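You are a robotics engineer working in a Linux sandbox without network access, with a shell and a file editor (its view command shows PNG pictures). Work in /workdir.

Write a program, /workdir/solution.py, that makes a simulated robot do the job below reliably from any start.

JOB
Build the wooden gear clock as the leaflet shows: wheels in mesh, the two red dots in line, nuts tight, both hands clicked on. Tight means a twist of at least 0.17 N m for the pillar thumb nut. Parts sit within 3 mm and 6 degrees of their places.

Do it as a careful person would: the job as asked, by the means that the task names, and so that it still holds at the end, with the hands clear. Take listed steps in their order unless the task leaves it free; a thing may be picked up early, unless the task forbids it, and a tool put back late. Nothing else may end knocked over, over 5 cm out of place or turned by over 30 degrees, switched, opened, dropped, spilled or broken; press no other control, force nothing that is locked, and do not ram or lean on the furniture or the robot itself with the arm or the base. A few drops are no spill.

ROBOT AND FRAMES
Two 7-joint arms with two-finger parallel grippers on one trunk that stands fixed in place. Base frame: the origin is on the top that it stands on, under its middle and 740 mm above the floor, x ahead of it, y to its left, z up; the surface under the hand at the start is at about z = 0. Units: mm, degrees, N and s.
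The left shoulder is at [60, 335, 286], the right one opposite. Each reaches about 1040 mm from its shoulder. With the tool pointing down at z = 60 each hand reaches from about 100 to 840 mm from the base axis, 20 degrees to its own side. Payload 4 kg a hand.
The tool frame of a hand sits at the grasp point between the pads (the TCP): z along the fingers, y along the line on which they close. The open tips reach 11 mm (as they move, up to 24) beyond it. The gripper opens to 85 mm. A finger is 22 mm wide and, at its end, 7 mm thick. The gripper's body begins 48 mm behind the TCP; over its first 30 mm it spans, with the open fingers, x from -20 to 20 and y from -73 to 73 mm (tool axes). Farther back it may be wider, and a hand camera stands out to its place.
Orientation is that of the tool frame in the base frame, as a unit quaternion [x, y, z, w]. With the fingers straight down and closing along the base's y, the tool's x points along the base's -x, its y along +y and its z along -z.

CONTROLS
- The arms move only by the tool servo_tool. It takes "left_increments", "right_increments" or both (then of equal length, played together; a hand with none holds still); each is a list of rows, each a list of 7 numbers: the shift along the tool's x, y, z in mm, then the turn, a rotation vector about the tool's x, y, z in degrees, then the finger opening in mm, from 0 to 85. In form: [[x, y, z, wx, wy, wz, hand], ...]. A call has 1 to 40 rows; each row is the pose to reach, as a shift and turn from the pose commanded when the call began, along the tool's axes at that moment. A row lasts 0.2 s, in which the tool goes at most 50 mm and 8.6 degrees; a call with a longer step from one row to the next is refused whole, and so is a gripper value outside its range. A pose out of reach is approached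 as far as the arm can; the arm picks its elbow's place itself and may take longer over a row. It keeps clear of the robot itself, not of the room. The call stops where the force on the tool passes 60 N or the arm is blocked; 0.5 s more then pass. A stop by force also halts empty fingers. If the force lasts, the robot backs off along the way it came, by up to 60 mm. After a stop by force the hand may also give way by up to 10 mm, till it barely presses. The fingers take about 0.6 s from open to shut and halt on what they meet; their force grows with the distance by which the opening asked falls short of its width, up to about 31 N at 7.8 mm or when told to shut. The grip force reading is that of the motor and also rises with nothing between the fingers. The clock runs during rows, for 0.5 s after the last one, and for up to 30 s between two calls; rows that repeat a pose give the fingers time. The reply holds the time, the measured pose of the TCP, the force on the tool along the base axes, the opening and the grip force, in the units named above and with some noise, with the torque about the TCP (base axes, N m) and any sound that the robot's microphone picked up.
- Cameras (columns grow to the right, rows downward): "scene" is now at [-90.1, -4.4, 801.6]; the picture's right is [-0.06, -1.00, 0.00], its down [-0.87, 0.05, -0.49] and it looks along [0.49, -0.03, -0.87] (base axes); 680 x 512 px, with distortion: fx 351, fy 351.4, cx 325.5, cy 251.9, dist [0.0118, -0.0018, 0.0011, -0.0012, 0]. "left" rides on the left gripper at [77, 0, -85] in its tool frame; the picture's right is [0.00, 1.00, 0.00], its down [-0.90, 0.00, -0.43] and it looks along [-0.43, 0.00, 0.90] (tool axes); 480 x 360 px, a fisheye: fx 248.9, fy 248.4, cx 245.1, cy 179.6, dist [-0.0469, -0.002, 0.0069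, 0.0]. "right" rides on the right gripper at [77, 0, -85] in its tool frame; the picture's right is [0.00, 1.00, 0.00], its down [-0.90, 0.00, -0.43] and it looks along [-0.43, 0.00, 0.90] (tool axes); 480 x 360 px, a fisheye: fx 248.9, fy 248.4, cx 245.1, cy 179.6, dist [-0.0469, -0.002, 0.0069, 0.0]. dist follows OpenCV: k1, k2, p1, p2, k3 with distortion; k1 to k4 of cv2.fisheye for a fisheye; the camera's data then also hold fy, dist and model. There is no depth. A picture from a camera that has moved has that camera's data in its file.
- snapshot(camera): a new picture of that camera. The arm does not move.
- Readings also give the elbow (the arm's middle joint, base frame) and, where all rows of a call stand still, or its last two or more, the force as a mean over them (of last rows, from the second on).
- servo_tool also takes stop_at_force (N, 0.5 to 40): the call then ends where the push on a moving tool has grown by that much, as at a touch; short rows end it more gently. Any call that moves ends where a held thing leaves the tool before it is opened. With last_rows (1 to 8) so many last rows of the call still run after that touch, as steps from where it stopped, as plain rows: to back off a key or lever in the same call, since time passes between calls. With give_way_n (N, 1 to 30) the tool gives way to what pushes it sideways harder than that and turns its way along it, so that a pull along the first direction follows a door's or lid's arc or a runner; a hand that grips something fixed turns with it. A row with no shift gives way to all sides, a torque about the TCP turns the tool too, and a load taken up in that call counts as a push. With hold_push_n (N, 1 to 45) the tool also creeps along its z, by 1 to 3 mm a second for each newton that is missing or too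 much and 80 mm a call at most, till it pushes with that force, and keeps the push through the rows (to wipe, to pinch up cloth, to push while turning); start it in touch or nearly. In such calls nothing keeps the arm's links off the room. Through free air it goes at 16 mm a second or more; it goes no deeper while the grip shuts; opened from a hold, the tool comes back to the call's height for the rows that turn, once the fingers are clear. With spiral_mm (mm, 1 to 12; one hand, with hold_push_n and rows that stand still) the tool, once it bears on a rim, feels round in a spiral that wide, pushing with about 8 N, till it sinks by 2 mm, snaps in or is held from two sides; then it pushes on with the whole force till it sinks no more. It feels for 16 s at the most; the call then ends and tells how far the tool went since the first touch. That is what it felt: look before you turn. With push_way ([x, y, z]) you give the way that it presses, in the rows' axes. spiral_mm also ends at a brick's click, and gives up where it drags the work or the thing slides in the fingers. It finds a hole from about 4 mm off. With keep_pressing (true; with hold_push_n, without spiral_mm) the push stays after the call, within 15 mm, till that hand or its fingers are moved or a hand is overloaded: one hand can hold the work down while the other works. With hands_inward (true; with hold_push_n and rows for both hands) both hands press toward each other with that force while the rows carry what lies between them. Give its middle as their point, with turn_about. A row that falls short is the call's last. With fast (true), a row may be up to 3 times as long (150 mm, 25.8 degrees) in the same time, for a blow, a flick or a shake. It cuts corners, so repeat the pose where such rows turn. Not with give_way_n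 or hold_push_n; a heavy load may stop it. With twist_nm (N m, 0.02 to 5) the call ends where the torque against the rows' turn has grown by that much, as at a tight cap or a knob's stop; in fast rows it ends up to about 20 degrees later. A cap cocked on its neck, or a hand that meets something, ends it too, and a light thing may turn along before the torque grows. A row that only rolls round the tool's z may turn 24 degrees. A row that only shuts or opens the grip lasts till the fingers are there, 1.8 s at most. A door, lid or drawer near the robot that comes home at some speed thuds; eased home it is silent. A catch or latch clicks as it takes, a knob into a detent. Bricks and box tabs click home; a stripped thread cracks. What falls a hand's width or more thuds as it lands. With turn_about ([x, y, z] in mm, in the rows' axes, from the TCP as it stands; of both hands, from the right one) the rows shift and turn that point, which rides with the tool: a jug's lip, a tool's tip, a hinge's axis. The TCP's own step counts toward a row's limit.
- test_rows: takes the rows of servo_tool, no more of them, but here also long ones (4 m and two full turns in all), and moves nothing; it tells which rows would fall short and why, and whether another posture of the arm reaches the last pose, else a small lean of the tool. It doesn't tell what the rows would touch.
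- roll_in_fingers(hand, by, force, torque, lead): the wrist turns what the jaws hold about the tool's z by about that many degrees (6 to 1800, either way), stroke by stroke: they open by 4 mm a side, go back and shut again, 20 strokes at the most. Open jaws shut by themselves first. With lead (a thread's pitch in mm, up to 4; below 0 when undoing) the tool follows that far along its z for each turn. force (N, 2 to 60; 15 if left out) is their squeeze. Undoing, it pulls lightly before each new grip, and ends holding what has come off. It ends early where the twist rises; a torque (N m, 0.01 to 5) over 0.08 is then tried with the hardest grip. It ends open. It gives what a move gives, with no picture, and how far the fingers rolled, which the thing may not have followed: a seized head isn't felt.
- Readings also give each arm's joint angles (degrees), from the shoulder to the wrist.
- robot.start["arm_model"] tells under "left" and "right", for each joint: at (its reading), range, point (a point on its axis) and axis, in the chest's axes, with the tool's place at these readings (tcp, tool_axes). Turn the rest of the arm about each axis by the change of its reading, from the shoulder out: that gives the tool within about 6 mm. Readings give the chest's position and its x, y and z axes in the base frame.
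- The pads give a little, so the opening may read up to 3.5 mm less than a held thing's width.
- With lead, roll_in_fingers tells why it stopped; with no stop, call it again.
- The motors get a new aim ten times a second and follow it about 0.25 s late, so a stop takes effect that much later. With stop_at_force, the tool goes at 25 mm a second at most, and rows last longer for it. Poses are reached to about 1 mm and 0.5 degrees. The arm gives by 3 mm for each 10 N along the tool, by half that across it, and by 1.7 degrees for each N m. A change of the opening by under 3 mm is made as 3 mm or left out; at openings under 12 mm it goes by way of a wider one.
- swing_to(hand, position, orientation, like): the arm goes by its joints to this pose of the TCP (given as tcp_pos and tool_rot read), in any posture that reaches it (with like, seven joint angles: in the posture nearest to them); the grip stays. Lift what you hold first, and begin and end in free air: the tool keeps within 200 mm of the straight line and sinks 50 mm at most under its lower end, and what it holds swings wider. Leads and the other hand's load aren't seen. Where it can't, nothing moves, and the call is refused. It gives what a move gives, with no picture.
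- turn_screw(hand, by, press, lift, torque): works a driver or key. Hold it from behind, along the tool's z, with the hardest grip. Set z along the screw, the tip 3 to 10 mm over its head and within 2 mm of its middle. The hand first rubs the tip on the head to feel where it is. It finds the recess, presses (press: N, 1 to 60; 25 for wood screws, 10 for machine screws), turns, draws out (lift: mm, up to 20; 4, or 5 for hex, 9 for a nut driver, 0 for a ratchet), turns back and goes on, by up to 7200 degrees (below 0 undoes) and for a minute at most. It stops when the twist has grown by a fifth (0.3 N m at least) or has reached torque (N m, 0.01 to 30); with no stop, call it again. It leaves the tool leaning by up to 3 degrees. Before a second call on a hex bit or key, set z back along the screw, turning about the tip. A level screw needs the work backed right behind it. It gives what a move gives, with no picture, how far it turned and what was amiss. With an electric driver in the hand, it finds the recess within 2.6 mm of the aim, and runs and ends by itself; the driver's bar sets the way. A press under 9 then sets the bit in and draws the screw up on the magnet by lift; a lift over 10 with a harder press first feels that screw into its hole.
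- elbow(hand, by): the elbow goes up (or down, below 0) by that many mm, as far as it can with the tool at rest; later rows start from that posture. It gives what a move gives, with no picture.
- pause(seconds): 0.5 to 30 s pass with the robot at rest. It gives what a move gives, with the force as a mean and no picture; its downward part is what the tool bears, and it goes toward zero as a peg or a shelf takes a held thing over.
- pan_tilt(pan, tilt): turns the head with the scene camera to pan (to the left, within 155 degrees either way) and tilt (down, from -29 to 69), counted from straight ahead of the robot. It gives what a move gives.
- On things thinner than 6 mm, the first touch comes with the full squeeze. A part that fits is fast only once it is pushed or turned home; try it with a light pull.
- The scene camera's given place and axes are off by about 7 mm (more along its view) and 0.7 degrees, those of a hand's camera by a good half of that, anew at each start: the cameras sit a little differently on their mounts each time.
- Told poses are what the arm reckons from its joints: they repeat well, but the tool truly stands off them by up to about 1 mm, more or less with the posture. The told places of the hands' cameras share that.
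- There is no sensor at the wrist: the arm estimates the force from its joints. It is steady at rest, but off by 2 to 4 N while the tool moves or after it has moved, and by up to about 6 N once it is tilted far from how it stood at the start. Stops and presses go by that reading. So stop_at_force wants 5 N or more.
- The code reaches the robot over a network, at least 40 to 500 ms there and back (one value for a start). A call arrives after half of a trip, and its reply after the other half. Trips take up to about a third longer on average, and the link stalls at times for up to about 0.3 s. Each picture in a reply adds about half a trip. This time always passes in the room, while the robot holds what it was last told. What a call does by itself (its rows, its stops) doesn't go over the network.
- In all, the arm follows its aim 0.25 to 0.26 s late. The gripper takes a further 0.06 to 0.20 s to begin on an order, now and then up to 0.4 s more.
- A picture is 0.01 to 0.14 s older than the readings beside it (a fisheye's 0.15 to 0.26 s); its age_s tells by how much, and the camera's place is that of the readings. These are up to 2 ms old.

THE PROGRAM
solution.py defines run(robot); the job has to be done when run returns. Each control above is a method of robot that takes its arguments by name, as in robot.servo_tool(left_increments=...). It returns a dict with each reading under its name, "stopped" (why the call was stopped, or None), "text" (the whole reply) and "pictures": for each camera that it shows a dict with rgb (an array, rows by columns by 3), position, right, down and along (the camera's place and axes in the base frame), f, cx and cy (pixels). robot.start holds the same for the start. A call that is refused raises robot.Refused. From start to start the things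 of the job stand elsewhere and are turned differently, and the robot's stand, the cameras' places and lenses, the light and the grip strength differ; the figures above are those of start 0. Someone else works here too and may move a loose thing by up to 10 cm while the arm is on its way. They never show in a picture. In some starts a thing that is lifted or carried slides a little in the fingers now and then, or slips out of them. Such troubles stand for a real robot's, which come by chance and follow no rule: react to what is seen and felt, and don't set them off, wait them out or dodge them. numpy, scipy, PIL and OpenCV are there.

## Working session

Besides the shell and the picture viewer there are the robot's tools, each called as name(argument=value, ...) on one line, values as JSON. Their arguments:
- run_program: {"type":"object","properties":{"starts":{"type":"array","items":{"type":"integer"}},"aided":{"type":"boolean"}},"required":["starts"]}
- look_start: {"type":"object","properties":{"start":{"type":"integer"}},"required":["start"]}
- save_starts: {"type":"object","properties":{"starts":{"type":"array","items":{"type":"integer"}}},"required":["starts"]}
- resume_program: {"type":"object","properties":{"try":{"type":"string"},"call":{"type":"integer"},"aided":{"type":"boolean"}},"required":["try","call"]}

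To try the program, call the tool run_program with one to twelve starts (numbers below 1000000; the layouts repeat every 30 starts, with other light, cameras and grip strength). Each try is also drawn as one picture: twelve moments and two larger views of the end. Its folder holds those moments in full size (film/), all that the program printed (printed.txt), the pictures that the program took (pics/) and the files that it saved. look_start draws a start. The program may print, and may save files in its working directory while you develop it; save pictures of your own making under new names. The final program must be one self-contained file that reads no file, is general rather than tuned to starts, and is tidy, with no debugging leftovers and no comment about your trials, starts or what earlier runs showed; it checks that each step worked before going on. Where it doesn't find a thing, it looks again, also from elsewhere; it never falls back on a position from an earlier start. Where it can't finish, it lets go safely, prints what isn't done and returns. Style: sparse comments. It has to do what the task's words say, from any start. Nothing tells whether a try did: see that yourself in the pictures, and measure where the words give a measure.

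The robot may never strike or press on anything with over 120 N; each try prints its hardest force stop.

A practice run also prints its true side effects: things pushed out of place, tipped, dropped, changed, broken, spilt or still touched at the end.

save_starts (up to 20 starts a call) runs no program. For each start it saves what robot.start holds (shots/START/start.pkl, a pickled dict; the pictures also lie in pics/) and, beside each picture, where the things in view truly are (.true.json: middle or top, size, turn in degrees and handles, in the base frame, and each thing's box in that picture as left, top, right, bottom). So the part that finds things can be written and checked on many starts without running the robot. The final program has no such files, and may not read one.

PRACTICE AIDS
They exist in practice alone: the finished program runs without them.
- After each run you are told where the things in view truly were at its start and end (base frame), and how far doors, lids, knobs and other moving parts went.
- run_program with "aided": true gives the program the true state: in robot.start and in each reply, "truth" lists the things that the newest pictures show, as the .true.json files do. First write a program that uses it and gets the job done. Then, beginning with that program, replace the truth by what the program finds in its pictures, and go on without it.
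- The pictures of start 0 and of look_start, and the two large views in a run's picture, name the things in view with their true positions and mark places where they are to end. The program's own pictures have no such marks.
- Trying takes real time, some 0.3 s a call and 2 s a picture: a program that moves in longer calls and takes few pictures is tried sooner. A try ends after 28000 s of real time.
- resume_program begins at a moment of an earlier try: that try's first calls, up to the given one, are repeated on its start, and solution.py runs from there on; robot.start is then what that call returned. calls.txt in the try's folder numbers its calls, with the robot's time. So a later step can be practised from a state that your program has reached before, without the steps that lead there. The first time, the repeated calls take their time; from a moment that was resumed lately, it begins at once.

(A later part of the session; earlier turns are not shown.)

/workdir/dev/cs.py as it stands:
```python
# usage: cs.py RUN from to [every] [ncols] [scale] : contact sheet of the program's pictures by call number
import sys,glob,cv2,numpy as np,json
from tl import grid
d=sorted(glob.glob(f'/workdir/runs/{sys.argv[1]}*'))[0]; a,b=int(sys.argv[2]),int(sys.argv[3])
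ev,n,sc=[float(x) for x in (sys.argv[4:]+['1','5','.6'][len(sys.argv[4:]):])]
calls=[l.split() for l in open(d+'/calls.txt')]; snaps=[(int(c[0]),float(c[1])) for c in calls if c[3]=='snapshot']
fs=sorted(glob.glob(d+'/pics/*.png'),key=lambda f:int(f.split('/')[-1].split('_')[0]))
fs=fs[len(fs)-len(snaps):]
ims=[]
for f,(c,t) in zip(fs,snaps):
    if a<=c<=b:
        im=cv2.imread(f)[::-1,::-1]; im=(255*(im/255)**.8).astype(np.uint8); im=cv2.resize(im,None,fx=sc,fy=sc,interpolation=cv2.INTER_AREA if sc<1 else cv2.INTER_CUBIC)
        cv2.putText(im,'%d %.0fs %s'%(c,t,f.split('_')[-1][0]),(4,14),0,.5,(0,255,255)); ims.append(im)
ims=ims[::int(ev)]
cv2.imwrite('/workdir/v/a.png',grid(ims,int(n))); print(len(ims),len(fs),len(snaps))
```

run_program(starts=[210,211,212,213,214,215,216,217,218,219,220,221])

```text
start 210: the program ran to its end; ended at 1835 s after 933 calls; force stops 0; side effects: none; picture: runs/045_start210/film.png
truly, at the start (base frame, mm): walnut back plate middle [304.0, 41.0, 35.0], turned -94.0 degrees; brass arbor pin middle [290.0, 259.0, 30.0], turned 39.0 degrees; cannon pinion middle [392.0, 240.0, 44.0], turned -91.0 degrees; minute wheel middle [282.0, 352.0, 30.0], turned -91.0 degrees; hour wheel middle [404.0, 349.0, 38.0], turned -91.0 degrees; chapter ring middle [403.0, -225.0, 23.0], turned -90.0 degrees; ring pillar middle [221.0, -156.0, 24.0], turned 38.0 degrees; ring pillar middle [248.0, -205.0, 27.0], turned -90.0 degrees; ring pillar middle [248.0, -285.0, 27.0], turned -90.0 degrees; pillar thumb nut middle [265.0, -170.0, 18.0], turned 178.0 degrees; pillar thumb nut middle [248.0, -245.0, 21.0], turned -90.0 degrees; pillar thumb nut middle [237.0, -373.0, 6.0], turned 92.0 degrees; short black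 pointer middle [388.0, -199.0, 23.0], turned -90.0 degrees; long black pointer middle [404.0, -251.0, 23.0], turned -90.0 degrees; chapter ring board middle [363.0, -225.0, 12.0], turned -90.0 degrees; gear clock leaflet middle [593.0, 129.0, 133.0], turned -88.0 degrees
truly, at the end (base frame, mm): walnut back plate middle [307.0, 41.0, 35.0], turned -95.0 degrees; brass arbor pin middle [269.0, 87.0, 41.0], turned 37.0 degrees; cannon pinion middle [307.0, 41.0, 59.0], turned -96.0 degrees; minute wheel middle [269.0, 87.0, 43.0], turned -92.0 degrees; hour wheel middle [308.0, 41.0, 60.0], turned -97.0 degrees; chapter ring middle [307.0, 41.0, 58.0], turned -96.0 degrees; ring pillar middle [216.0, 26.0, 43.0], turned 44.0 degrees; ring pillar middle [340.0, 128.0, 43.0], turned -75.0 degrees; ring pillar middle [366.0, -30.0, 43.0], turned -82.0 degrees; pillar thumb nut middle [216.0, 26.0, 66.0], turned 174.0 degrees; pillar thumb nut middle [366.0, -30.0, 66.0], turned -97.0 degrees; pillar thumb nut middle [339.0, 128.0, 66.0], turned 58.0 degrees; short black pointer middle [319.0, 54.0, 74.0], turned -41.0 degrees; long black pointer middle [325.0, 13.0, 82.0], turned -147.0 degrees; wheel rack middle [343.0, 305.0, 13.0], turned -91.0 degrees; green cloth middle [232.0, 679.0, 17.0], its own corners [[191.0, 794.0, 1.0], [220.0, 702.0, 1.0], [348.0, 583.0, 1.0], [168.0, 642.0, 1.0]], 25% lying open
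The clock is built.

start 211: the program ran to its end; ended at 1795 s after 927 calls; force stops 0; side effects: none; picture: runs/045_start211/film.png
truly, at the start (base frame, mm): walnut back plate middle [319.0, -16.0, 35.0], turned -95.0 degrees; brass arbor pin middle [245.0, 248.0, 30.0], turned -62.0 degrees; cannon pinion middle [389.0, 191.0, 44.0], turned -98.0 degrees; minute wheel middle [294.0, 317.0, 30.0], turned -98.0 degrees; hour wheel middle [415.0, 299.0, 38.0], turned -98.0 degrees; chapter ring middle [403.0, -275.0, 23.0], turned -90.0 degrees; ring pillar middle [248.0, -175.0, 27.0], turned -90.0 degrees; ring pillar middle [248.0, -255.0, 27.0], turned -90.0 degrees; ring pillar middle [248.0, -335.0, 27.0], turned -90.0 degrees; pillar thumb nut middle [248.0, -215.0, 21.0], turned -90.0 degrees; pillar thumb nut middle [248.0, -295.0, 21.0], turned -90.0 degrees; pillar thumb nut middle [221.0, -409.0, 10.0], turned 176.0 degrees; short black pointer middle [388.0, -249.0, 23.0], turned -90.0 degrees; long black pointer middle [404.0, -301.0, 23.0], turned -90.0 degrees; gear clock leaflet middle [626.0, 5.0, 133.0], turned -88.0 degrees; chapter ring board middle [363.0, -275.0, 12.0], turned -90.0 degrees
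truly, at the end (base frame, mm): walnut back plate middle [319.0, -12.0, 35.0], turned -97.0 degrees; brass arbor pin middle [282.0, 35.0, 41.0], turned -80.0 degrees; cannon pinion middle [319.0, -12.0, 59.0], turned -90.0 degrees; minute wheel middle [282.0, 35.0, 43.0], turned -119.0 degrees; hour wheel middle [319.0, -12.0, 60.0], turned -103.0 degrees; chapter ring middle [319.0, -12.0, 58.0], turned -97.0 degrees; ring pillar middle [354.0, 73.0, 43.0], turned -84.0 degrees; ring pillar middle [376.0, -85.0, 43.0], turned -92.0 degrees; ring pillar middle [228.0, -25.0, 43.0], turned -23.0 degrees; pillar thumb nut middle [376.0, -85.0, 66.0], turned -99.0 degrees; pillar thumb nut middle [354.0, 73.0, 66.0], turned -69.0 degrees; pillar thumb nut middle [227.0, -25.0, 66.0], turned 60.0 degrees; short black pointer middle [330.0, 0.0, 74.0], turned -42.0 degrees; long black pointer middle [332.0, -43.0, 82.0], turned -158.0 degrees; green cloth middle [232.0, 629.0, 17.0], its own corners [[191.0, 744.0, 1.0], [220.0, 652.0, 1.0], [348.0, 533.0, 1.0], [167.0, 592.0, 1.0]], 25% lying open; chapter ring board middle [363.0, -275.0, 12.0], turned -90.0 degrees
The clock is built.

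start 212: the program ran to its end; ended at 1852 s after 824 calls; force stops 0; side effects: none; picture: runs/045_start212/film.png
truly, at the start (base frame, mm): walnut back plate middle [272.0, 102.0, 35.0], turned -86.0 degrees; brass arbor pin middle [306.0, 302.0, 30.0], turned -171.0 degrees; cannon pinion middle [349.0, 306.0, 44.0], turned -83.0 degrees; minute wheel middle [225.0, 401.0, 30.0], turned -83.0 degrees; hour wheel middle [346.0, 416.0, 38.0], turned -83.0 degrees; chapter ring middle [339.0, -165.0, 23.0], turned -87.0 degrees; ring pillar middle [179.0, -74.0, 27.0], turned -87.0 degrees; ring pillar middle [183.0, -154.0, 27.0], turned -87.0 degrees; ring pillar middle [188.0, -234.0, 27.0], turned -87.0 degrees; pillar thumb nut middle [181.0, -114.0, 21.0], turned -87.0 degrees; pillar thumb nut middle [186.0, -194.0, 21.0], turned -87.0 degrees; pillar thumb nut middle [227.0, -345.0, 6.0], turned -79.0 degrees; short black pointer middle [323.0, -140.0, 23.0], turned -87.0 degrees; long black pointer middle [342.0, -191.0, 23.0], turned -87.0 degrees; gear clock leaflet middle [567.0, 94.0, 133.0], turned -90.0 degrees; chapter ring board middle [299.0, -168.0, 12.0], turned -87.0 degrees
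truly, at the end (base frame, mm): walnut back plate middle [276.0, 104.0, 35.0], turned -87.0 degrees; brass arbor pin middle [232.0, 144.0, 41.0], turned 147.0 degrees; cannon pinion middle [276.0, 104.0, 59.0], turned -99.0 degrees; minute wheel middle [232.0, 144.0, 43.0], turned -114.0 degrees; hour wheel middle [277.0, 104.0, 60.0], turned -104.0 degrees; chapter ring middle [276.0, 104.0, 58.0], turned -87.0 degrees; ring pillar middle [296.0, 195.0, 43.0], turned -87.0 degrees; ring pillar middle [188.0, 76.0, 43.0], turned -62.0 degrees; pillar thumb nut middle [295.0, 194.0, 66.0], turned -107.0 degrees; pillar thumb nut middle [188.0, 75.0, 66.0], turned -96.0 degrees; pillar thumb nut middle [345.0, 42.0, 66.0], turned -88.0 degrees; short black pointer middle [286.0, 119.0, 74.0], turned -33.0 degrees; long black pointer middle [295.0, 76.0, 82.0], turned -146.0 degrees; wheel rack middle [292.0, 364.0, 13.0], turned -83.0 degrees
The clock is built.

start 213: the program ran to its end; ended at 1554 s after 829 calls; force stops 0; side effects: none; picture: runs/045_start213/film.png
truly, at the start (base frame, mm): walnut back plate middle [303.0, -15.0, 35.0], turned -89.0 degrees; brass arbor pin middle [362.0, 169.0, 30.0], turned -173.0 degrees; cannon pinion middle [402.0, 168.0, 44.0], turned -90.0 degrees; minute wheel middle [291.0, 279.0, 30.0], turned -90.0 degrees; hour wheel middle [413.0, 278.0, 38.0], turned -90.0 degrees; chapter ring middle [403.0, -275.0, 23.0], turned -90.0 degrees; ring pillar middle [248.0, -175.0, 27.0], turned -90.0 degrees; ring pillar middle [229.0, -253.0, 24.0], turned 38.0 degrees; ring pillar middle [233.0, -335.0, 25.0], turned 1.0 degrees; pillar thumb nut middle [248.0, -215.0, 21.0], turned -90.0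 degrees; pillar thumb nut middle [272.0, -298.0, 18.0], turned -14.0 degrees; pillar thumb nut middle [240.0, -429.0, 6.0], turned -166.0 degrees; short black pointer middle [388.0, -249.0, 23.0], turned -90.0 degrees; long black pointer middle [404.0, -301.0, 23.0], turned -90.0 degrees; gear clock leaflet middle [623.0, -27.0, 133.0], turned -90.0 degrees; chapter ring board middle [363.0, -275.0, 12.0], turned -90.0 degrees
truly, at the end (base frame, mm): walnut back plate middle [307.0, -17.0, 35.0], turned -93.0 degrees; brass arbor pin middle [267.0, 28.0, 41.0], turned -174.0 degrees; cannon pinion middle [308.0, -16.0, 59.0], turned -93.0 degrees; minute wheel middle [267.0, 28.0, 43.0], turned -100.0 degrees; hour wheel middle [308.0, -17.0, 60.0], turned -92.0 degrees; chapter ring middle [308.0, -17.0, 58.0], turned -93.0 degrees; ring pillar middle [370.0, -86.0, 43.0], turned -78.0 degrees; ring pillar middle [217.0, -35.0, 43.0], turned 24.0 degrees; ring pillar middle [336.0, 71.0, 43.0], turned -15.0 degrees; pillar thumb nut middle [369.0, -85.0, 66.0], turned -85.0 degrees; pillar thumb nut middle [217.0, -36.0, 66.0], turned -16.0 degrees; pillar thumb nut middle [336.0, 71.0, 66.0], turned -167.0 degrees; short black pointer middle [319.0, -3.0, 74.0], turned -39.0 degrees; long black pointer middle [322.0, -46.0, 82.0], turned -154.0 degrees; green cloth middle [232.0, 629.0, 17.0], its own corners [[191.0, 744.0, 1.0], [220.0, 652.0, 1.0], [348.0, 533.0, 1.0], [168.0, 592.0, 1.0]], 25% lying open; chapter ring board middle [363.0, -275.0, 12.0], turned -90.0 degrees
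The clock is built.

start 214: the program ran to its end; ended at 2538 s after 1422 calls; force stops 0; side effects: none; picture: runs/045_start214/film.png
truly, at the start (base frame, mm): walnut back plate middle [269.0, -46.0, 35.0], turned -96.0 degrees; brass arbor pin middle [268.0, 116.0, 19.0], turned -56.0 degrees; cannon pinion middle [344.0, 141.0, 44.0], turned -90.0 degrees; minute wheel middle [231.0, 250.0, 30.0], turned -90.0 degrees; hour wheel middle [353.0, 251.0, 38.0], turned -90.0 degrees; chapter ring middle [336.0, -323.0, 23.0], turned -90.0 degrees; ring pillar middle [180.0, -224.0, 27.0], turned -90.0 degrees; ring pillar middle [181.0, -304.0, 27.0], turned -90.0 degrees; ring pillar middle [182.0, -384.0, 27.0], turned -90.0 degrees; pillar thumb nut middle [181.0, -264.0, 21.0], turned -90.0 degrees; pillar thumb nut middle [181.0, -344.0, 21.0], turned -90.0 degrees; pillar thumb nut middle [179.0, -482.0, 6.0], turned -108.0 degrees; short black pointer middle [321.0, -297.0, 23.0], turned -90.0 degrees; long black pointer middle [338.0, -349.0, 23.0], turned -90.0 degrees; gear clock leaflet middle [568.0, -62.0, 133.0], turned -92.0 degrees; chapter ring board middle [296.0, -323.0, 12.0], turned -90.0 degrees
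truly, at the end (base frame, mm): walnut back plate middle [275.0, -46.0, 35.0], turned -100.0 degrees; brass arbor pin middle [241.0, 3.0, 41.0], turned 17.0 degrees; cannon pinion middle [275.0, -46.0, 59.0], turned -88.0 degrees; minute wheel middle [240.0, 3.0, 43.0], turned -101.0 degrees; hour wheel middle [275.0, -46.0, 60.0], turned -89.0 degrees; chapter ring middle [276.0, -45.0, 58.0], turned -100.0 degrees; ring pillar middle [328.0, -121.0, 43.0], turned -102.0 degrees; ring pillar middle [183.0, -54.0, 43.0], turned -94.0 degrees; ring pillar middle [314.0, 38.0, 43.0], turned -111.0 degrees; pillar thumb nut middle [328.0, -122.0, 66.0], turned -112.0 degrees; pillar thumb nut middle [183.0, -54.0, 66.0], turned -95.0 degrees; pillar thumb nut middle [314.0, 38.0, 66.0], turned -126.0 degrees; short black pointer middle [288.0, -34.0, 74.0], turned -46.0 degrees; long black pointer middle [285.0, -77.0, 82.0], turned -162.0 degrees; chapter ring board middle [296.0, -323.0, 12.0], turned -90.0 degrees; green cloth middle [182.0, 579.0, 17.0], its own corners [[141.0, 694.0, 1.0], [170.0, 602.0, 1.0], [298.0, 483.0, 1.0], [117.0, 542.0, 1.0]], 25% lying open
The clock is built.

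start 215: the program ran to its end; ended at 3446 s after 1943 calls; force stops 0; side effects: none; picture: runs/045_start215/film.png
truly, at the start (base frame, mm): walnut back plate middle [315.0, -58.0, 35.0], turned -1.0 degrees; brass arbor pin middle [345.0, 144.0, 30.0], turned 123.0 degrees; cannon pinion middle [390.0, 131.0, 44.0], turned -91.0 degrees; minute wheel middle [280.0, 243.0, 30.0], turned -91.0 degrees; hour wheel middle [402.0, 241.0, 38.0], turned -91.0 degrees; chapter ring middle [403.0, -325.0, 23.0], turned -90.0 degrees; ring pillar middle [248.0, -225.0, 27.0], turned -90.0 degrees; ring pillar middle [219.0, -391.0, 24.0], turned 166.0 degrees; ring pillar middle [266.0, -379.0, 24.0], turned -75.0 degrees; pillar thumb nut middle [248.0, -265.0, 21.0], turned -90.0 degrees; pillar thumb nut middle [248.0, -345.0, 21.0], turned -90.0 degrees; pillar thumb nut middle [204.0, -499.0, 6.0], turned -68.0 degrees; short black pointer middle [388.0, -299.0, 23.0], turned -90.0 degrees; long black pointer middle [404.0, -351.0, 23.0], turned -90.0 degrees; gear clock leaflet middle [600.0, 41.0, 133.0], turned -86.0 degrees; chapter ring board middle [363.0, -325.0, 12.0], turned -90.0 degrees
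truly, at the end (base frame, mm): walnut back plate middle [308.0, -76.0, 35.0], turned -16.0 degrees; brass arbor pin middle [256.0, -104.0, 41.0], turned 110.0 degrees; cannon pinion middle [308.0, -75.0, 59.0], turned -105.0 degrees; minute wheel middle [256.0, -105.0, 43.0], turned -101.0 degrees; hour wheel middle [308.0, -75.0, 60.0], turned -108.0 degrees; chapter ring middle [308.0, -75.0, 58.0], turned -16.0 degrees; ring pillar middle [306.0, -168.0, 43.0], turned -149.0 degrees; ring pillar middle [229.0, -27.0, 43.0], turned -36.0 degrees; pillar thumb nut middle [229.0, -28.0, 66.0], turned -114.0 degrees; pillar thumb nut middle [389.0, -31.0, 66.0], turned -116.0 degrees; pillar thumb nut middle [306.0, -168.0, 66.0], turned -73.0 degrees; short black pointer middle [298.0, -62.0, 74.0], turned 38.0 degrees; long black pointer middle [275.0, -78.0, 80.0], turned 178.0 degrees; green cloth middle [232.0, 579.0, 17.0], its own corners [[191.0, 694.0, 1.0], [220.0, 602.0, 1.0], [348.0, 483.0, 1.0], [167.0, 542.0, 1.0]], 25% lying open; chapter ring board middle [363.0, -325.0, 12.0], turned -90.0 degrees; wheel rack middle [341.0, 197.0, 13.0], turned -91.0 degrees
Stopped. long hand: it is not to be seen.
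Not fitted: long hand.

start 216: the program ran to its end; ended at 1714 s after 973 calls; force stops 0; side effects: none; picture: runs/045_start216/film.png
truly, at the start (base frame, mm): walnut back plate middle [331.0, -64.0, 35.0], turned -90.0 degrees; brass arbor pin middle [275.0, 144.0, 30.0], turned 173.0 degrees; cannon pinion middle [404.0, 130.0, 44.0], turned -87.0 degrees; minute wheel middle [286.0, 233.0, 30.0], turned -87.0 degrees; hour wheel middle [408.0, 240.0, 38.0], turned -87.0 degrees; chapter ring middle [403.0, -325.0, 23.0], turned -90.0 degrees; ring pillar middle [248.0, -225.0, 27.0], turned -90.0 degrees; ring pillar middle [248.0, -305.0, 27.0], turned -90.0 degrees; ring pillar middle [248.0, -385.0, 27.0], turned -90.0 degrees; pillar thumb nut middle [248.0, -265.0, 21.0], turned -90.0 degrees; pillar thumb nut middle [248.0, -345.0, 21.0], turned -90.0 degrees; pillar thumb nut middle [286.0, -476.0, 6.0], turned 178.0 degrees; short black pointer middle [388.0, -299.0, 23.0], turned -90.0 degrees; long black pointer middle [404.0, -351.0, 23.0], turned -90.0 degrees; gear clock leaflet middle [618.0, -60.0, 133.0], turned -90.0 degrees; chapter ring board middle [363.0, -325.0, 12.0], turned -90.0 degrees
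truly, at the end (base frame, mm): walnut back plate middle [330.0, -66.0, 35.0], turned -95.0 degrees; brass arbor pin middle [291.0, -20.0, 41.0], turned 168.0 degrees; cannon pinion middle [330.0, -65.0, 59.0], turned -100.0 degrees; minute wheel middle [291.0, -19.0, 43.0], turned -89.0 degrees; hour wheel middle [330.0, -66.0, 60.0], turned -86.0 degrees; chapter ring middle [330.0, -66.0, 58.0], turned -95.0 degrees; ring pillar middle [389.0, -136.0, 43.0], turned -96.0 degrees; pillar thumb nut middle [361.0, 21.0, 66.0], turned -96.0 degrees; pillar thumb nut middle [389.0, -136.0, 66.0], turned -56.0 degrees; pillar thumb nut middle [238.0, -82.0, 66.0], turned 178.0 degrees; short black pointer middle [341.0, -52.0, 74.0], turned -40.0 degrees; long black pointer middle [345.0, -95.0, 82.0], turned -152.0 degrees; green cloth middle [232.0, 579.0, 17.0], its own corners [[191.0, 694.0, 1.0], [220.0, 602.0, 1.0], [348.0, 483.0, 1.0], [167.0, 542.0, 1.0]], 25% lying open; chapter ring board middle [363.0, -325.0, 12.0], turned -90.0 degrees; wheel rack middle [351.0, 192.0, 13.0], turned -87.0 degrees
The clock is built.

start 217: the program ran to its end; ended at 1736 s after 836 calls; force stops 0; side effects: none; picture: runs/045_start217/film.png
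truly, at the start (base frame, mm): walnut back plate middle [323.0, -16.0, 35.0], turned -89.0 degrees; brass arbor pin middle [223.0, 183.0, 30.0], turned 110.0 degrees; cannon pinion middle [393.0, 180.0, 44.0], turned -90.0 degrees; minute wheel middle [281.0, 290.0, 30.0], turned -90.0 degrees; hour wheel middle [403.0, 290.0, 38.0], turned -90.0 degrees; chapter ring middle [403.0, -275.0, 23.0], turned -90.0 degrees; ring pillar middle [248.0, -175.0, 27.0], turned -90.0 degrees; ring pillar middle [248.0, -255.0, 27.0], turned -90.0 degrees; ring pillar middle [273.0, -339.0, 24.0], turned -66.0 degrees; pillar thumb nut middle [248.0, -215.0, 21.0], turned -90.0 degrees; pillar thumb nut middle [248.0, -295.0, 21.0], turned -90.0 degrees; pillar thumb nut middle [199.0, -369.0, 6.0], turned -171.0 degrees; short black pointer middle [388.0, -249.0, 23.0], turned -90.0 degrees; long black pointer middle [404.0, -301.0, 23.0], turned -90.0 degrees; gear clock leaflet middle [618.0, -10.0, 133.0], turned -90.0 degrees; chapter ring board middle [363.0, -275.0, 12.0], turned -90.0 degrees
truly, at the end (base frame, mm): walnut back plate middle [326.0, -16.0, 35.0], turned -93.0 degrees; brass arbor pin middle [286.0, 29.0, 41.0], turned 106.0 degrees; cannon pinion middle [326.0, -16.0, 59.0], turned -95.0 degrees; minute wheel middle [285.0, 29.0, 43.0], turned -112.0 degrees; hour wheel middle [326.0, -15.0, 60.0], turned -89.0 degrees; chapter ring middle [326.0, -16.0, 58.0], turned -93.0 degrees; ring pillar middle [235.0, -35.0, 43.0], turned -85.0 degrees; ring pillar middle [388.0, -84.0, 43.0], turned -94.0 degrees; ring pillar middle [355.0, 72.0, 43.0], turned -70.0 degrees; pillar thumb nut middle [388.0, -85.0, 66.0], turned -103.0 degrees; pillar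 thumb nut middle [235.0, -35.0, 66.0], turned -110.0 degrees; pillar thumb nut middle [355.0, 72.0, 66.0], turned -176.0 degrees; short black pointer middle [337.0, -2.0, 74.0], turned -38.0 degrees; long black pointer middle [343.0, -45.0, 82.0], turned -150.0 degrees; green cloth middle [232.0, 629.0, 17.0], its own corners [[191.0, 744.0, 1.0], [220.0, 652.0, 1.0], [348.0, 533.0, 1.0], [167.0, 592.0, 1.0]], 25% lying open; chapter ring board middle [363.0, -275.0, 12.0], turned -90.0 degrees
The clock is built.

start 218: the program ran to its end; ended at 2097 s after 1047 calls; force stops 0; side effects: none; picture: runs/045_start218/film.png
truly, at the start (base frame, mm): walnut back plate middle [237.0, -51.0, 35.0], turned -98.0 degrees; brass arbor pin middle [215.0, 130.0, 32.0], turned -91.0 degrees; cannon pinion middle [340.0, 138.0, 44.0], turned -91.0 degrees; minute wheel middle [231.0, 250.0, 30.0], turned -91.0 degrees; hour wheel middle [353.0, 248.0, 38.0], turned -91.0 degrees; chapter ring middle [353.0, -325.0, 23.0], turned -90.0 degrees; ring pillar middle [198.0, -225.0, 27.0], turned -90.0 degrees; ring pillar middle [225.0, -283.0, 24.0], turned -178.0 degrees; ring pillar middle [174.0, -391.0, 24.0], turned -94.0 degrees; pillar thumb nut middle [208.0, -406.0, 18.0], turned 178.0 degrees; pillar thumb nut middle [198.0, -345.0, 21.0], turned -90.0 degrees; pillar thumb nut middle [242.0, -457.0, 6.0], turned -22.0 degrees; short black pointer middle [338.0, -299.0, 23.0], turned -90.0 degrees; long black pointer middle [354.0, -351.0, 23.0], turned -90.0 degrees; gear clock leaflet middle [577.0, -64.0, 133.0], turned -91.0 degrees; chapter ring board middle [313.0, -325.0, 12.0], turned -90.0 degrees
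truly, at the end (base frame, mm): walnut back plate middle [242.0, -50.0, 35.0], turned -101.0 degrees; cannon pinion middle [242.0, -50.0, 59.0], turned -91.0 degrees; minute wheel middle [208.0, 0.0, 43.0], turned -112.0 degrees; hour wheel middle [242.0, -49.0, 60.0], turned -100.0 degrees; chapter ring middle [242.0, -49.0, 58.0], turned -101.0 degrees; ring pillar middle [294.0, -126.0, 43.0], turned -100.0 degrees; ring pillar middle [283.0, 34.0, 43.0], turned -167.0 degrees; pillar thumb nut middle [283.0, 33.0, 66.0], turned -150.0 degrees; pillar thumb nut middle [293.0, -127.0, 66.0], turned -93.0 degrees; pillar thumb nut middle [150.0, -55.0, 66.0], turned 5.0 degrees; short black pointer middle [255.0, -37.0, 74.0], turned -47.0 degrees; long black pointer middle [252.0, -81.0, 82.0], turned -163.0 degrees; chapter ring board middle [313.0, -325.0, 12.0], turned -90.0 degrees; green cloth middle [182.0, 579.0, 17.0], its own corners [[141.0, 694.0, 1.0], [170.0, 602.0, 1.0], [298.0, 483.0, 1.0], [118.0, 542.0, 1.0]], 25% lying open; wheel rack middle [292.0, 204.0, 13.0], turned -91.0 degrees
The clock is built.

start 219: the program ran to its end; ended at 1845 s after 1022 calls; force stops 0; side effects: none; picture: runs/045_start219/film.png
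truly, at the start (base frame, mm): walnut back plate middle [291.0, 81.0, 35.0], turned -85.0 degrees; brass arbor pin middle [249.0, 300.0, 30.0], turned -98.0 degrees; cannon pinion middle [407.0, 302.0, 44.0], turned -77.0 degrees; minute wheel middle [274.0, 385.0, 30.0], turned -77.0 degrees; hour wheel middle [393.0, 411.0, 38.0], turned -77.0 degrees; chapter ring middle [403.0, -175.0, 23.0], turned -90.0 degrees; ring pillar middle [248.0, -75.0, 27.0], turned -90.0 degrees; ring pillar middle [248.0, -155.0, 27.0], turned -90.0 degrees; ring pillar middle [248.0, -235.0, 27.0], turned -90.0 degrees; pillar thumb nut middle [229.0, -112.0, 18.0], turned 36.0 degrees; pillar thumb nut middle [248.0, -195.0, 21.0], turned -90.0 degrees; pillar thumb nut middle [192.0, -265.0, 6.0], turned 118.0 degrees; short black pointer middle [388.0, -149.0, 23.0], turned -90.0 degrees; long black pointer middle [404.0, -201.0, 23.0], turned -90.0 degrees; gear clock leaflet middle [620.0, 108.0, 133.0], turned -90.0 degrees; chapter ring board middle [363.0, -175.0, 12.0], turned -90.0 degrees
truly, at the end (base frame, mm): walnut back plate middle [292.0, 80.0, 35.0], turned -85.0 degrees; brass arbor pin middle [246.0, 119.0, 41.0], turned -96.0 degrees; cannon pinion middle [292.0, 80.0, 59.0], turned -79.0 degrees; minute wheel middle [246.0, 119.0, 43.0], turned -72.0 degrees; hour wheel middle [292.0, 80.0, 60.0], turned -78.0 degrees; chapter ring middle [292.0, 81.0, 58.0], turned -86.0 degrees; ring pillar middle [362.0, 20.0, 43.0], turned -90.0 degrees; ring pillar middle [205.0, 50.0, 43.0], turned -69.0 degrees; ring pillar middle [309.0, 172.0, 43.0], turned -45.0 degrees; pillar thumb nut middle [205.0, 49.0, 66.0], turned 14.0 degrees; pillar thumb nut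 middle [309.0, 171.0, 66.0], turned -104.0 degrees; pillar thumb nut middle [362.0, 20.0, 66.0], turned 106.0 degrees; short black pointer middle [301.0, 95.0, 74.0], turned -30.0 degrees; long black pointer middle [310.0, 52.0, 82.0], turned -147.0 degrees; wheel rack middle [344.0, 354.0, 13.0], turned -77.0 degrees; green cloth middle [232.0, 729.0, 17.0], its own corners [[191.0, 844.0, 1.0], [220.0, 752.0, 1.0], [348.0, 633.0, 1.0], [167.0, 692.0, 1.0]], 25% lying open
The clock is built.

start 220: the program ran to its end; ended at 1593 s after 866 calls; force stops 0; side effects: none; picture: runs/045_start220/film.png
truly, at the start (base frame, mm): walnut back plate middle [333.0, -10.0, 35.0], turned -90.0 degrees; brass arbor pin middle [337.0, 157.0, 30.0], turned -4.0 degrees; cannon pinion middle [393.0, 180.0, 44.0], turned -90.0 degrees; minute wheel middle [281.0, 290.0, 30.0], turned -90.0 degrees; hour wheel middle [403.0, 290.0, 38.0], turned -90.0 degrees; chapter ring middle [403.0, -275.0, 23.0], turned -90.0 degrees; ring pillar middle [248.0, -175.0, 27.0], turned -90.0 degrees; ring pillar middle [248.0, -255.0, 27.0], turned -90.0 degrees; ring pillar middle [248.0, -335.0, 27.0], turned -90.0 degrees; pillar thumb nut middle [248.0, -215.0, 21.0], turned -90.0 degrees; pillar thumb nut middle [248.0, -295.0, 21.0], turned -90.0 degrees; pillar thumb nut middle [169.0, -366.0, 6.0], turned 123.0 degrees; short black pointer middle [388.0, -249.0, 23.0], turned -90.0 degrees; long black pointer middle [404.0, -301.0, 23.0], turned -90.0 degrees; gear clock leaflet middle [621.0, 35.0, 133.0], turned -89.0 degrees; wheel rack middle [343.0, 245.0, 13.0], turned -90.0 degrees
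truly, at the end (base frame, mm): walnut back plate middle [339.0, 2.0, 35.0], turned -121.0 degrees; brass arbor pin middle [324.0, 60.0, 41.0], turned -36.0 degrees; cannon pinion middle [339.0, 2.0, 59.0], turned -128.0 degrees; minute wheel middle [324.0, 60.0, 43.0], turned -114.0 degrees; hour wheel middle [338.0, 2.0, 60.0], turned -113.0 degrees; chapter ring middle [339.0, 2.0, 58.0], turned -121.0 degrees; ring pillar middle [361.0, -88.0, 43.0], turned -122.0 degrees; ring pillar middle [250.0, 28.0, 43.0], turned -121.0 degrees; pillar thumb nut middle [361.0, -88.0, 66.0], turned -130.0 degrees; pillar thumb nut middle [250.0, 28.0, 66.0], turned -115.0 degrees; pillar thumb nut middle [405.0, 66.0, 66.0], turned 94.0 degrees; short black pointer middle [355.0, 8.0, 74.0], turned -69.0 degrees; long black pointer middle [338.0, -31.0, 82.0], turned 179.0 degrees; green cloth middle [232.0, 629.0, 17.0], its own corners [[191.0, 744.0, 1.0], [220.0, 652.0, 1.0], [348.0, 533.0, 1.0], [168.0, 592.0, 1.0]], 25% lying open; chapter ring board middle [363.0, -275.0, 12.0], turned -90.0 degrees; wheel rack middle [343.0, 245.0, 13.0], turned -90.0 degrees
The clock is built.

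start 221: the program ran to its end; ended at 1579 s after 990 calls; force stops 0; side effects: none; picture: runs/045_start221/film.png
truly, at the start (base frame, mm): walnut back plate middle [323.0, 82.0, 35.0], turned -89.0 degrees; brass arbor pin middle [313.0, 262.0, 30.0], turned 151.0 degrees; cannon pinion middle [409.0, 289.0, 44.0], turned -84.0 degrees; minute wheel middle [287.0, 388.0, 30.0], turned -84.0 degrees; hour wheel middle [408.0, 400.0, 38.0], turned -84.0 degrees; chapter ring middle [403.0, -175.0, 23.0], turned -90.0 degrees; ring pillar middle [248.0, -75.0, 27.0], turned -90.0 degrees; ring pillar middle [268.0, -151.0, 24.0], turned 151.0 degrees; ring pillar middle [248.0, -235.0, 27.0], turned -90.0 degrees; pillar thumb nut middle [248.0, -115.0, 21.0], turned -90.0 degrees; pillar thumb nut middle [248.0, -195.0, 21.0], turned -90.0 degrees; pillar thumb nut middle [189.0, -248.0, 6.0], turned 87.0 degrees; short black pointer middle [388.0, -149.0, 23.0], turned -90.0 degrees; long black pointer middle [404.0, -201.0, 23.0], turned -90.0 degrees; chapter ring board middle [363.0, -175.0, 12.0], turned -90.0 degrees; gear clock leaflet middle [624.0, 67.0, 133.0], turned -88.0 degrees
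truly, at the end (base frame, mm): walnut back plate middle [319.0, 85.0, 35.0], turned -91.0 degrees; cannon pinion middle [319.0, 85.0, 59.0], turned -93.0 degrees; minute wheel middle [277.0, 127.0, 43.0], turned -86.0 degrees; hour wheel middle [319.0, 84.0, 60.0], turned -93.0 degrees; chapter ring middle [319.0, 85.0, 58.0], turned -91.0 degrees; pillar thumb nut middle [383.0, 18.0, 66.0], turned -92.0 degrees; pillar thumb nut middle [344.0, 174.0, 66.0], turned -108.0 degrees; pillar thumb nut middle [160.0, -298.0, 6.0], turned 85.0 degrees; short black pointer middle [388.0, -149.0, 23.0], turned -90.0 degrees; long black pointer middle [404.0, -201.0, 23.0], turned -90.0 degrees; wheel rack middle [353.0, 349.0, 13.0], turned -84.0 degrees; green cloth middle [232.0, 729.0, 17.0], its own corners [[191.0, 844.0, 1.0], [220.0, 752.0, 1.0], [348.0, 633.0, 1.0], [167.0, 692.0, 1.0]], 25% lying open
Stopped. thumb nut: the left arm cannot look at [229.  62.  72.].
Not fitted: thumb nut, short hand, long hand.
```

```bash
cd /workdir/dev; tail -2 ../runs/045_start221/calls.txt; grep -n roll_in ../runs/045_start221/calls.txt | tr '\n' ' '; python3 cs.py 045_start221 680 990 1 8 .37
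```

```text
989 1569.0 s servo_tool
990 1578.9 s swing_to
479:479 845.8 s roll_in_fingers 481:481 891.5 s roll_in_fingers 483:483 936.3 s roll_in_fingers 485:485 980.8 s roll_in_fingers 584:584 1154.8 s roll_in_fingers 586:586 1199.7 s roll_in_fingers 588:588 1245.2 s roll_in_fingers 590:590 1289.3 s roll_in_fingers 4 149 149
```

View /workdir/v/a.png

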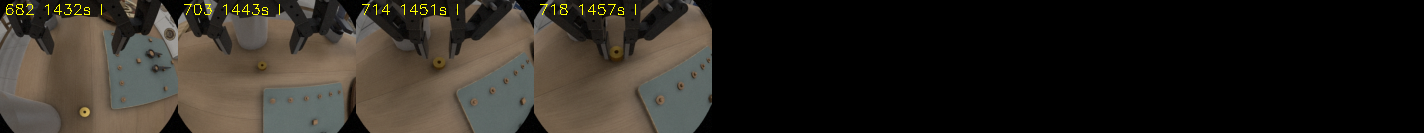

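```bash
cd /workdir/runs; awk '$1>=640 {if ($4!=p) {if (p) printf "%s x%d; ", p, n; printf "[%s %s] ", $1, $2; n=0}; p=$4; n++} END {printf "%s x%d\n", p, n}' 045_start221/calls.txt; cat 045_start221/printed.txt; cd ../dev; python3 cs.py 045_start221 640 990 1 4 .75; ls ../runs/045_start221/film
```

```text
[640 1360.8] snapshot x1; [641 1361.3] test_rows x1; [642 1362.9] servo_tool x1; [643 1364.4] pause x1; [644 1364.8] snapshot x1; [645 1365.9] test_rows x2; [647 1367.9] servo_tool x1; [648 1369.2] pause x1; [649 1369.5] snapshot x1; [650 1371.5] servo_tool x1; [651 1372.9] pause x1; [652 1373.2] snapshot x1; [653 1374.7] servo_tool x2; [655 1378.0] test_rows x1; [656 1380.7] servo_tool x1; [657 1382.0] pause x1; [658 1382.3] snapshot x1; [659 1383.7] test_rows x1; [660 1386.6] servo_tool x1; [661 1388.0] pause x1; [662 1388.4] snapshot x1; [663 1389.8] test_rows x1; [664 1392.7] servo_tool x1; [665 1394.1] pause x1; [666 1394.5] snapshot x1; [667 1395.9] test_rows x1; [668 1398.0] servo_tool x1; [669 1399.3] pause x1; [670 1399.7] snapshot x1; [671 1400.3] test_rows x1; [672 1402.0] servo_tool x1; [673 1403.3] pause x1; [674 1403.7] snapshot x1; [675 1405.2] pause x1; [676 1407.2] test_rows x1; [677 1409.5] servo_tool x1; [678 1424.5] swing_to x1; [679 1425.0] test_rows x1; [680 1430.0] servo_tool x1; [681 1431.4] pause x1; [682 1431.8] snapshot x1; [683 1432.3] test_rows x18; [701 1441.8] servo_tool x1; [702 1443.1] pause x1; [703 1443.4] snapshot x1; [704 1444.4] test_rows x8; [712 1449.1] servo_tool x1; [713 1450.5] pause x1; [714 1451.0] snapshot x1; [715 1453.9] servo_tool x2; [717 1456.5] pause x1; [718 1456.9] snapshot x1; [719 1459.0] servo_tool x1; [720 1459.4] test_rows x60; [780 1483.0] servo_tool x6; [786 1489.0] test_rows x200; [986 1566.1] servo_tool x2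; [988 1567.5] test_rows x1; [989 1569.0] servo_tool x1; [990 1578.9] swing_to x1
Stopped. thumb nut: the left arm cannot look at [229.  62.  72.].
Not fitted: thumb nut, short hand, long hand.
13 149 149
00_0s.png
01_40s.png
02_80s.png
03_129s.png
04_255s.png
05_354s.png
06_489s.png
07_675s.png
08_981s.png
09_1155s.png
10_1382s.png
11_1579s.png
```

View /workdir/v/a.png

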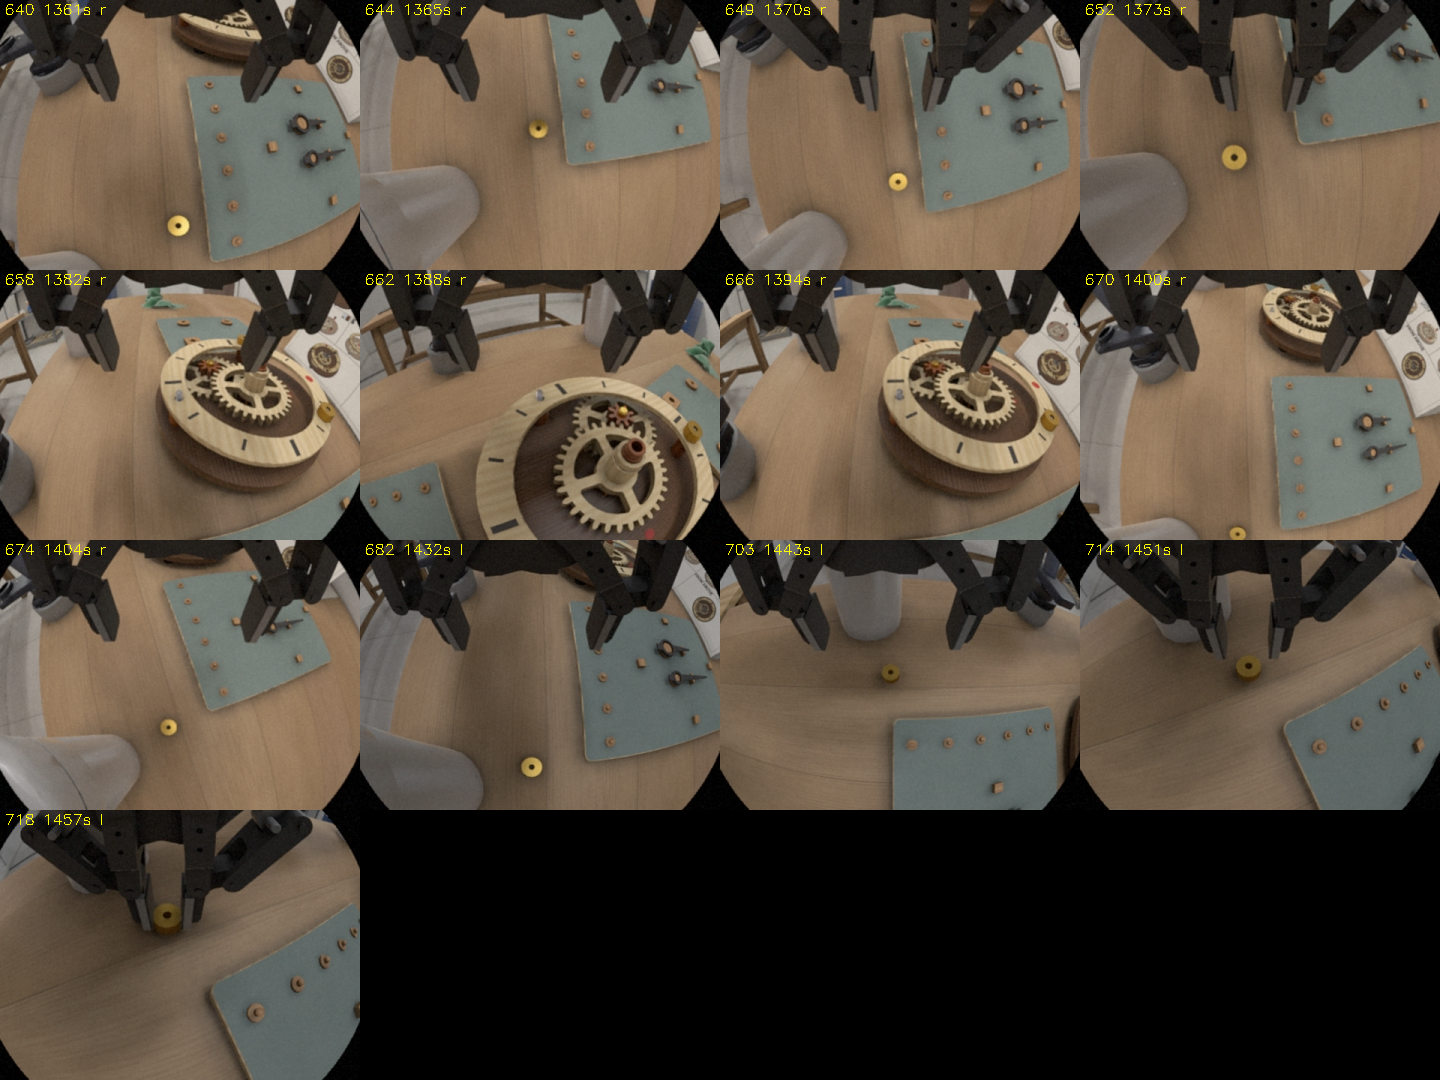

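View /workdir/runs/045_start221/film.png

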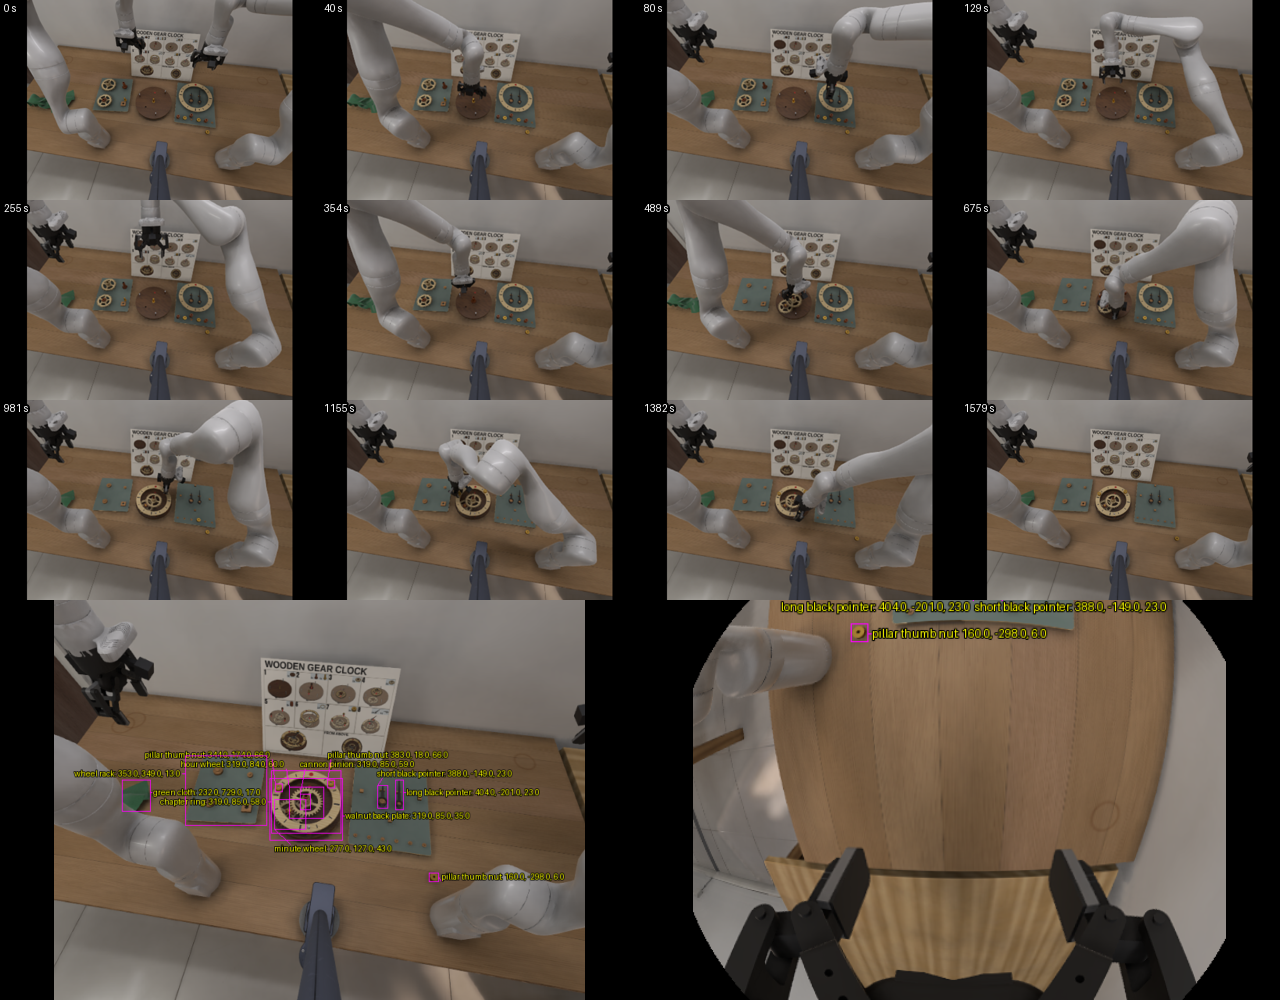

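```bash
cd /workdir/dev; grep roll_in ../runs/045_start215/calls.txt | tail -1; python3 cs.py 045_start215 880 1130 1 8 .37
```

```text
670 1453.9 s roll_in_fingers
54 405 405
```

View /workdir/v/a.png

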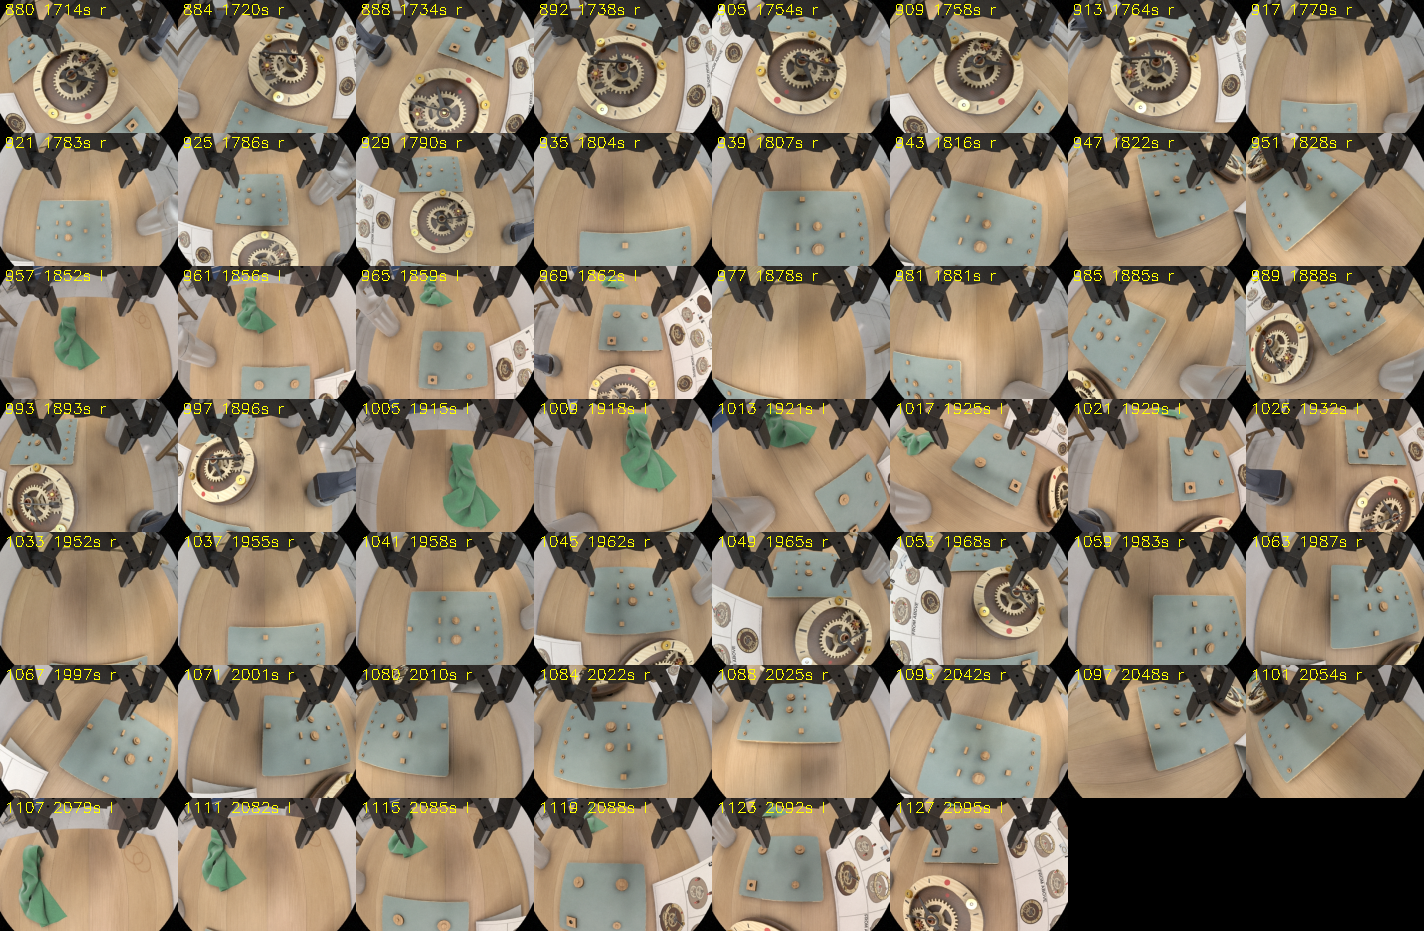

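```bash
cd /workdir/dev; awk '$1>=770 && $1<=885 {if ($4!=p) {if (p) printf "%s x%d; ", substr(p,1,4), n; printf "[%s %s] ", $1, $2; n=0}; p=$4; n++} END {printf "%s x%d\n", p, n}' ../runs/045_start215/calls.txt; python3 cs.py 045_start215 775 880 1 5 .6
```

```text
[770 1580.5] serv x1; [771 1581.7] paus x1; [772 1581.9] snap x1; [773 1582.2] test x1; [774 1583.9] serv x1; [775 1585.1] paus x1; [776 1585.3] snap x1; [777 1592.4] test x2; [779 1594.7] serv x1; [780 1595.9] paus x1; [781 1596.1] snap x1; [782 1597.5] serv x1; [783 1598.7] paus x1; [784 1598.9] snap x1; [785 1601.8] serv x2; [787 1604.8] paus x1; [788 1605.0] snap x1; [789 1606.9] serv x1; [790 1607.1] test x2; [792 1609.3] serv x3; [795 1611.5] test x1; [796 1613.0] serv x1; [797 1614.2] paus x1; [798 1614.3] snap x1; [799 1615.7] test x1; [800 1618.2] serv x1; [801 1619.4] paus x1; [802 1619.6] snap x1; [803 1621.0] test x1; [804 1625.7] serv x1; [805 1626.9] paus x1; [806 1627.0] snap x1; [807 1628.4] test x1; [808 1629.9] serv x1; [809 1631.1] paus x1; [810 1631.3] snap x1; [811 1631.6] test x1; [812 1633.1] serv x1; [813 1634.3] paus x1; [814 1634.4] snap x1; [815 1635.7] paus x2; [817 1640.8] test x1; [818 1642.1] serv x1; [819 1643.3] paus x1; [820 1643.5] snap x1; [821 1643.8] test x1; [822 1645.3] serv x1; [823 1646.5] paus x1; [824 1646.7] snap x1; [825 1648.2] test x1; [826 1650.9] serv x1; [827 1652.1] paus x1; [828 1652.2] snap x1; [829 1654.9] serv x2; [831 1657.8] paus x1; [832 1658.0] snap x1; [833 1659.9] serv x1; [834 1660.1] test x2; [836 1662.6] serv x1; [837 1663.8] paus x1; [838 1663.9] snap x1; [839 1665.8] serv x3; [842 1668.0] test x1; [843 1669.3] serv x1; [844 1670.5] paus x1; [845 1670.6] snap x1; [846 1672.0] test x1; [847 1674.6] serv x1; [848 1675.8] paus x1; [849 1676.0] snap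 x1; [850 1677.4] test x1; [851 1682.1] serv x1; [852 1683.2] paus x1; [853 1683.4] snap x1; [854 1684.8] test x1; [855 1686.5] serv x1; [856 1687.7] paus x1; [857 1687.9] snap x1; [858 1688.2] test x1; [859 1689.7] serv x1; [860 1690.9] paus x1; [861 1691.0] snap x1; [862 1692.3] paus x2; [864 1700.6] test x9; [873 1705.7] serv x2; [875 1710.2] paus x1; [876 1710.4] snap x1; [877 1710.7] test x1; [878 1713.0] serv x1; [879 1714.2] paus x1; [880 1714.3] snap x1; [881 1714.6] test x1; [882 1718.5] serv x1; [883 1719.7] paus x1; [884 1719.9] snap x1; [885 1731.4] test_rows x1
21 405 405
```

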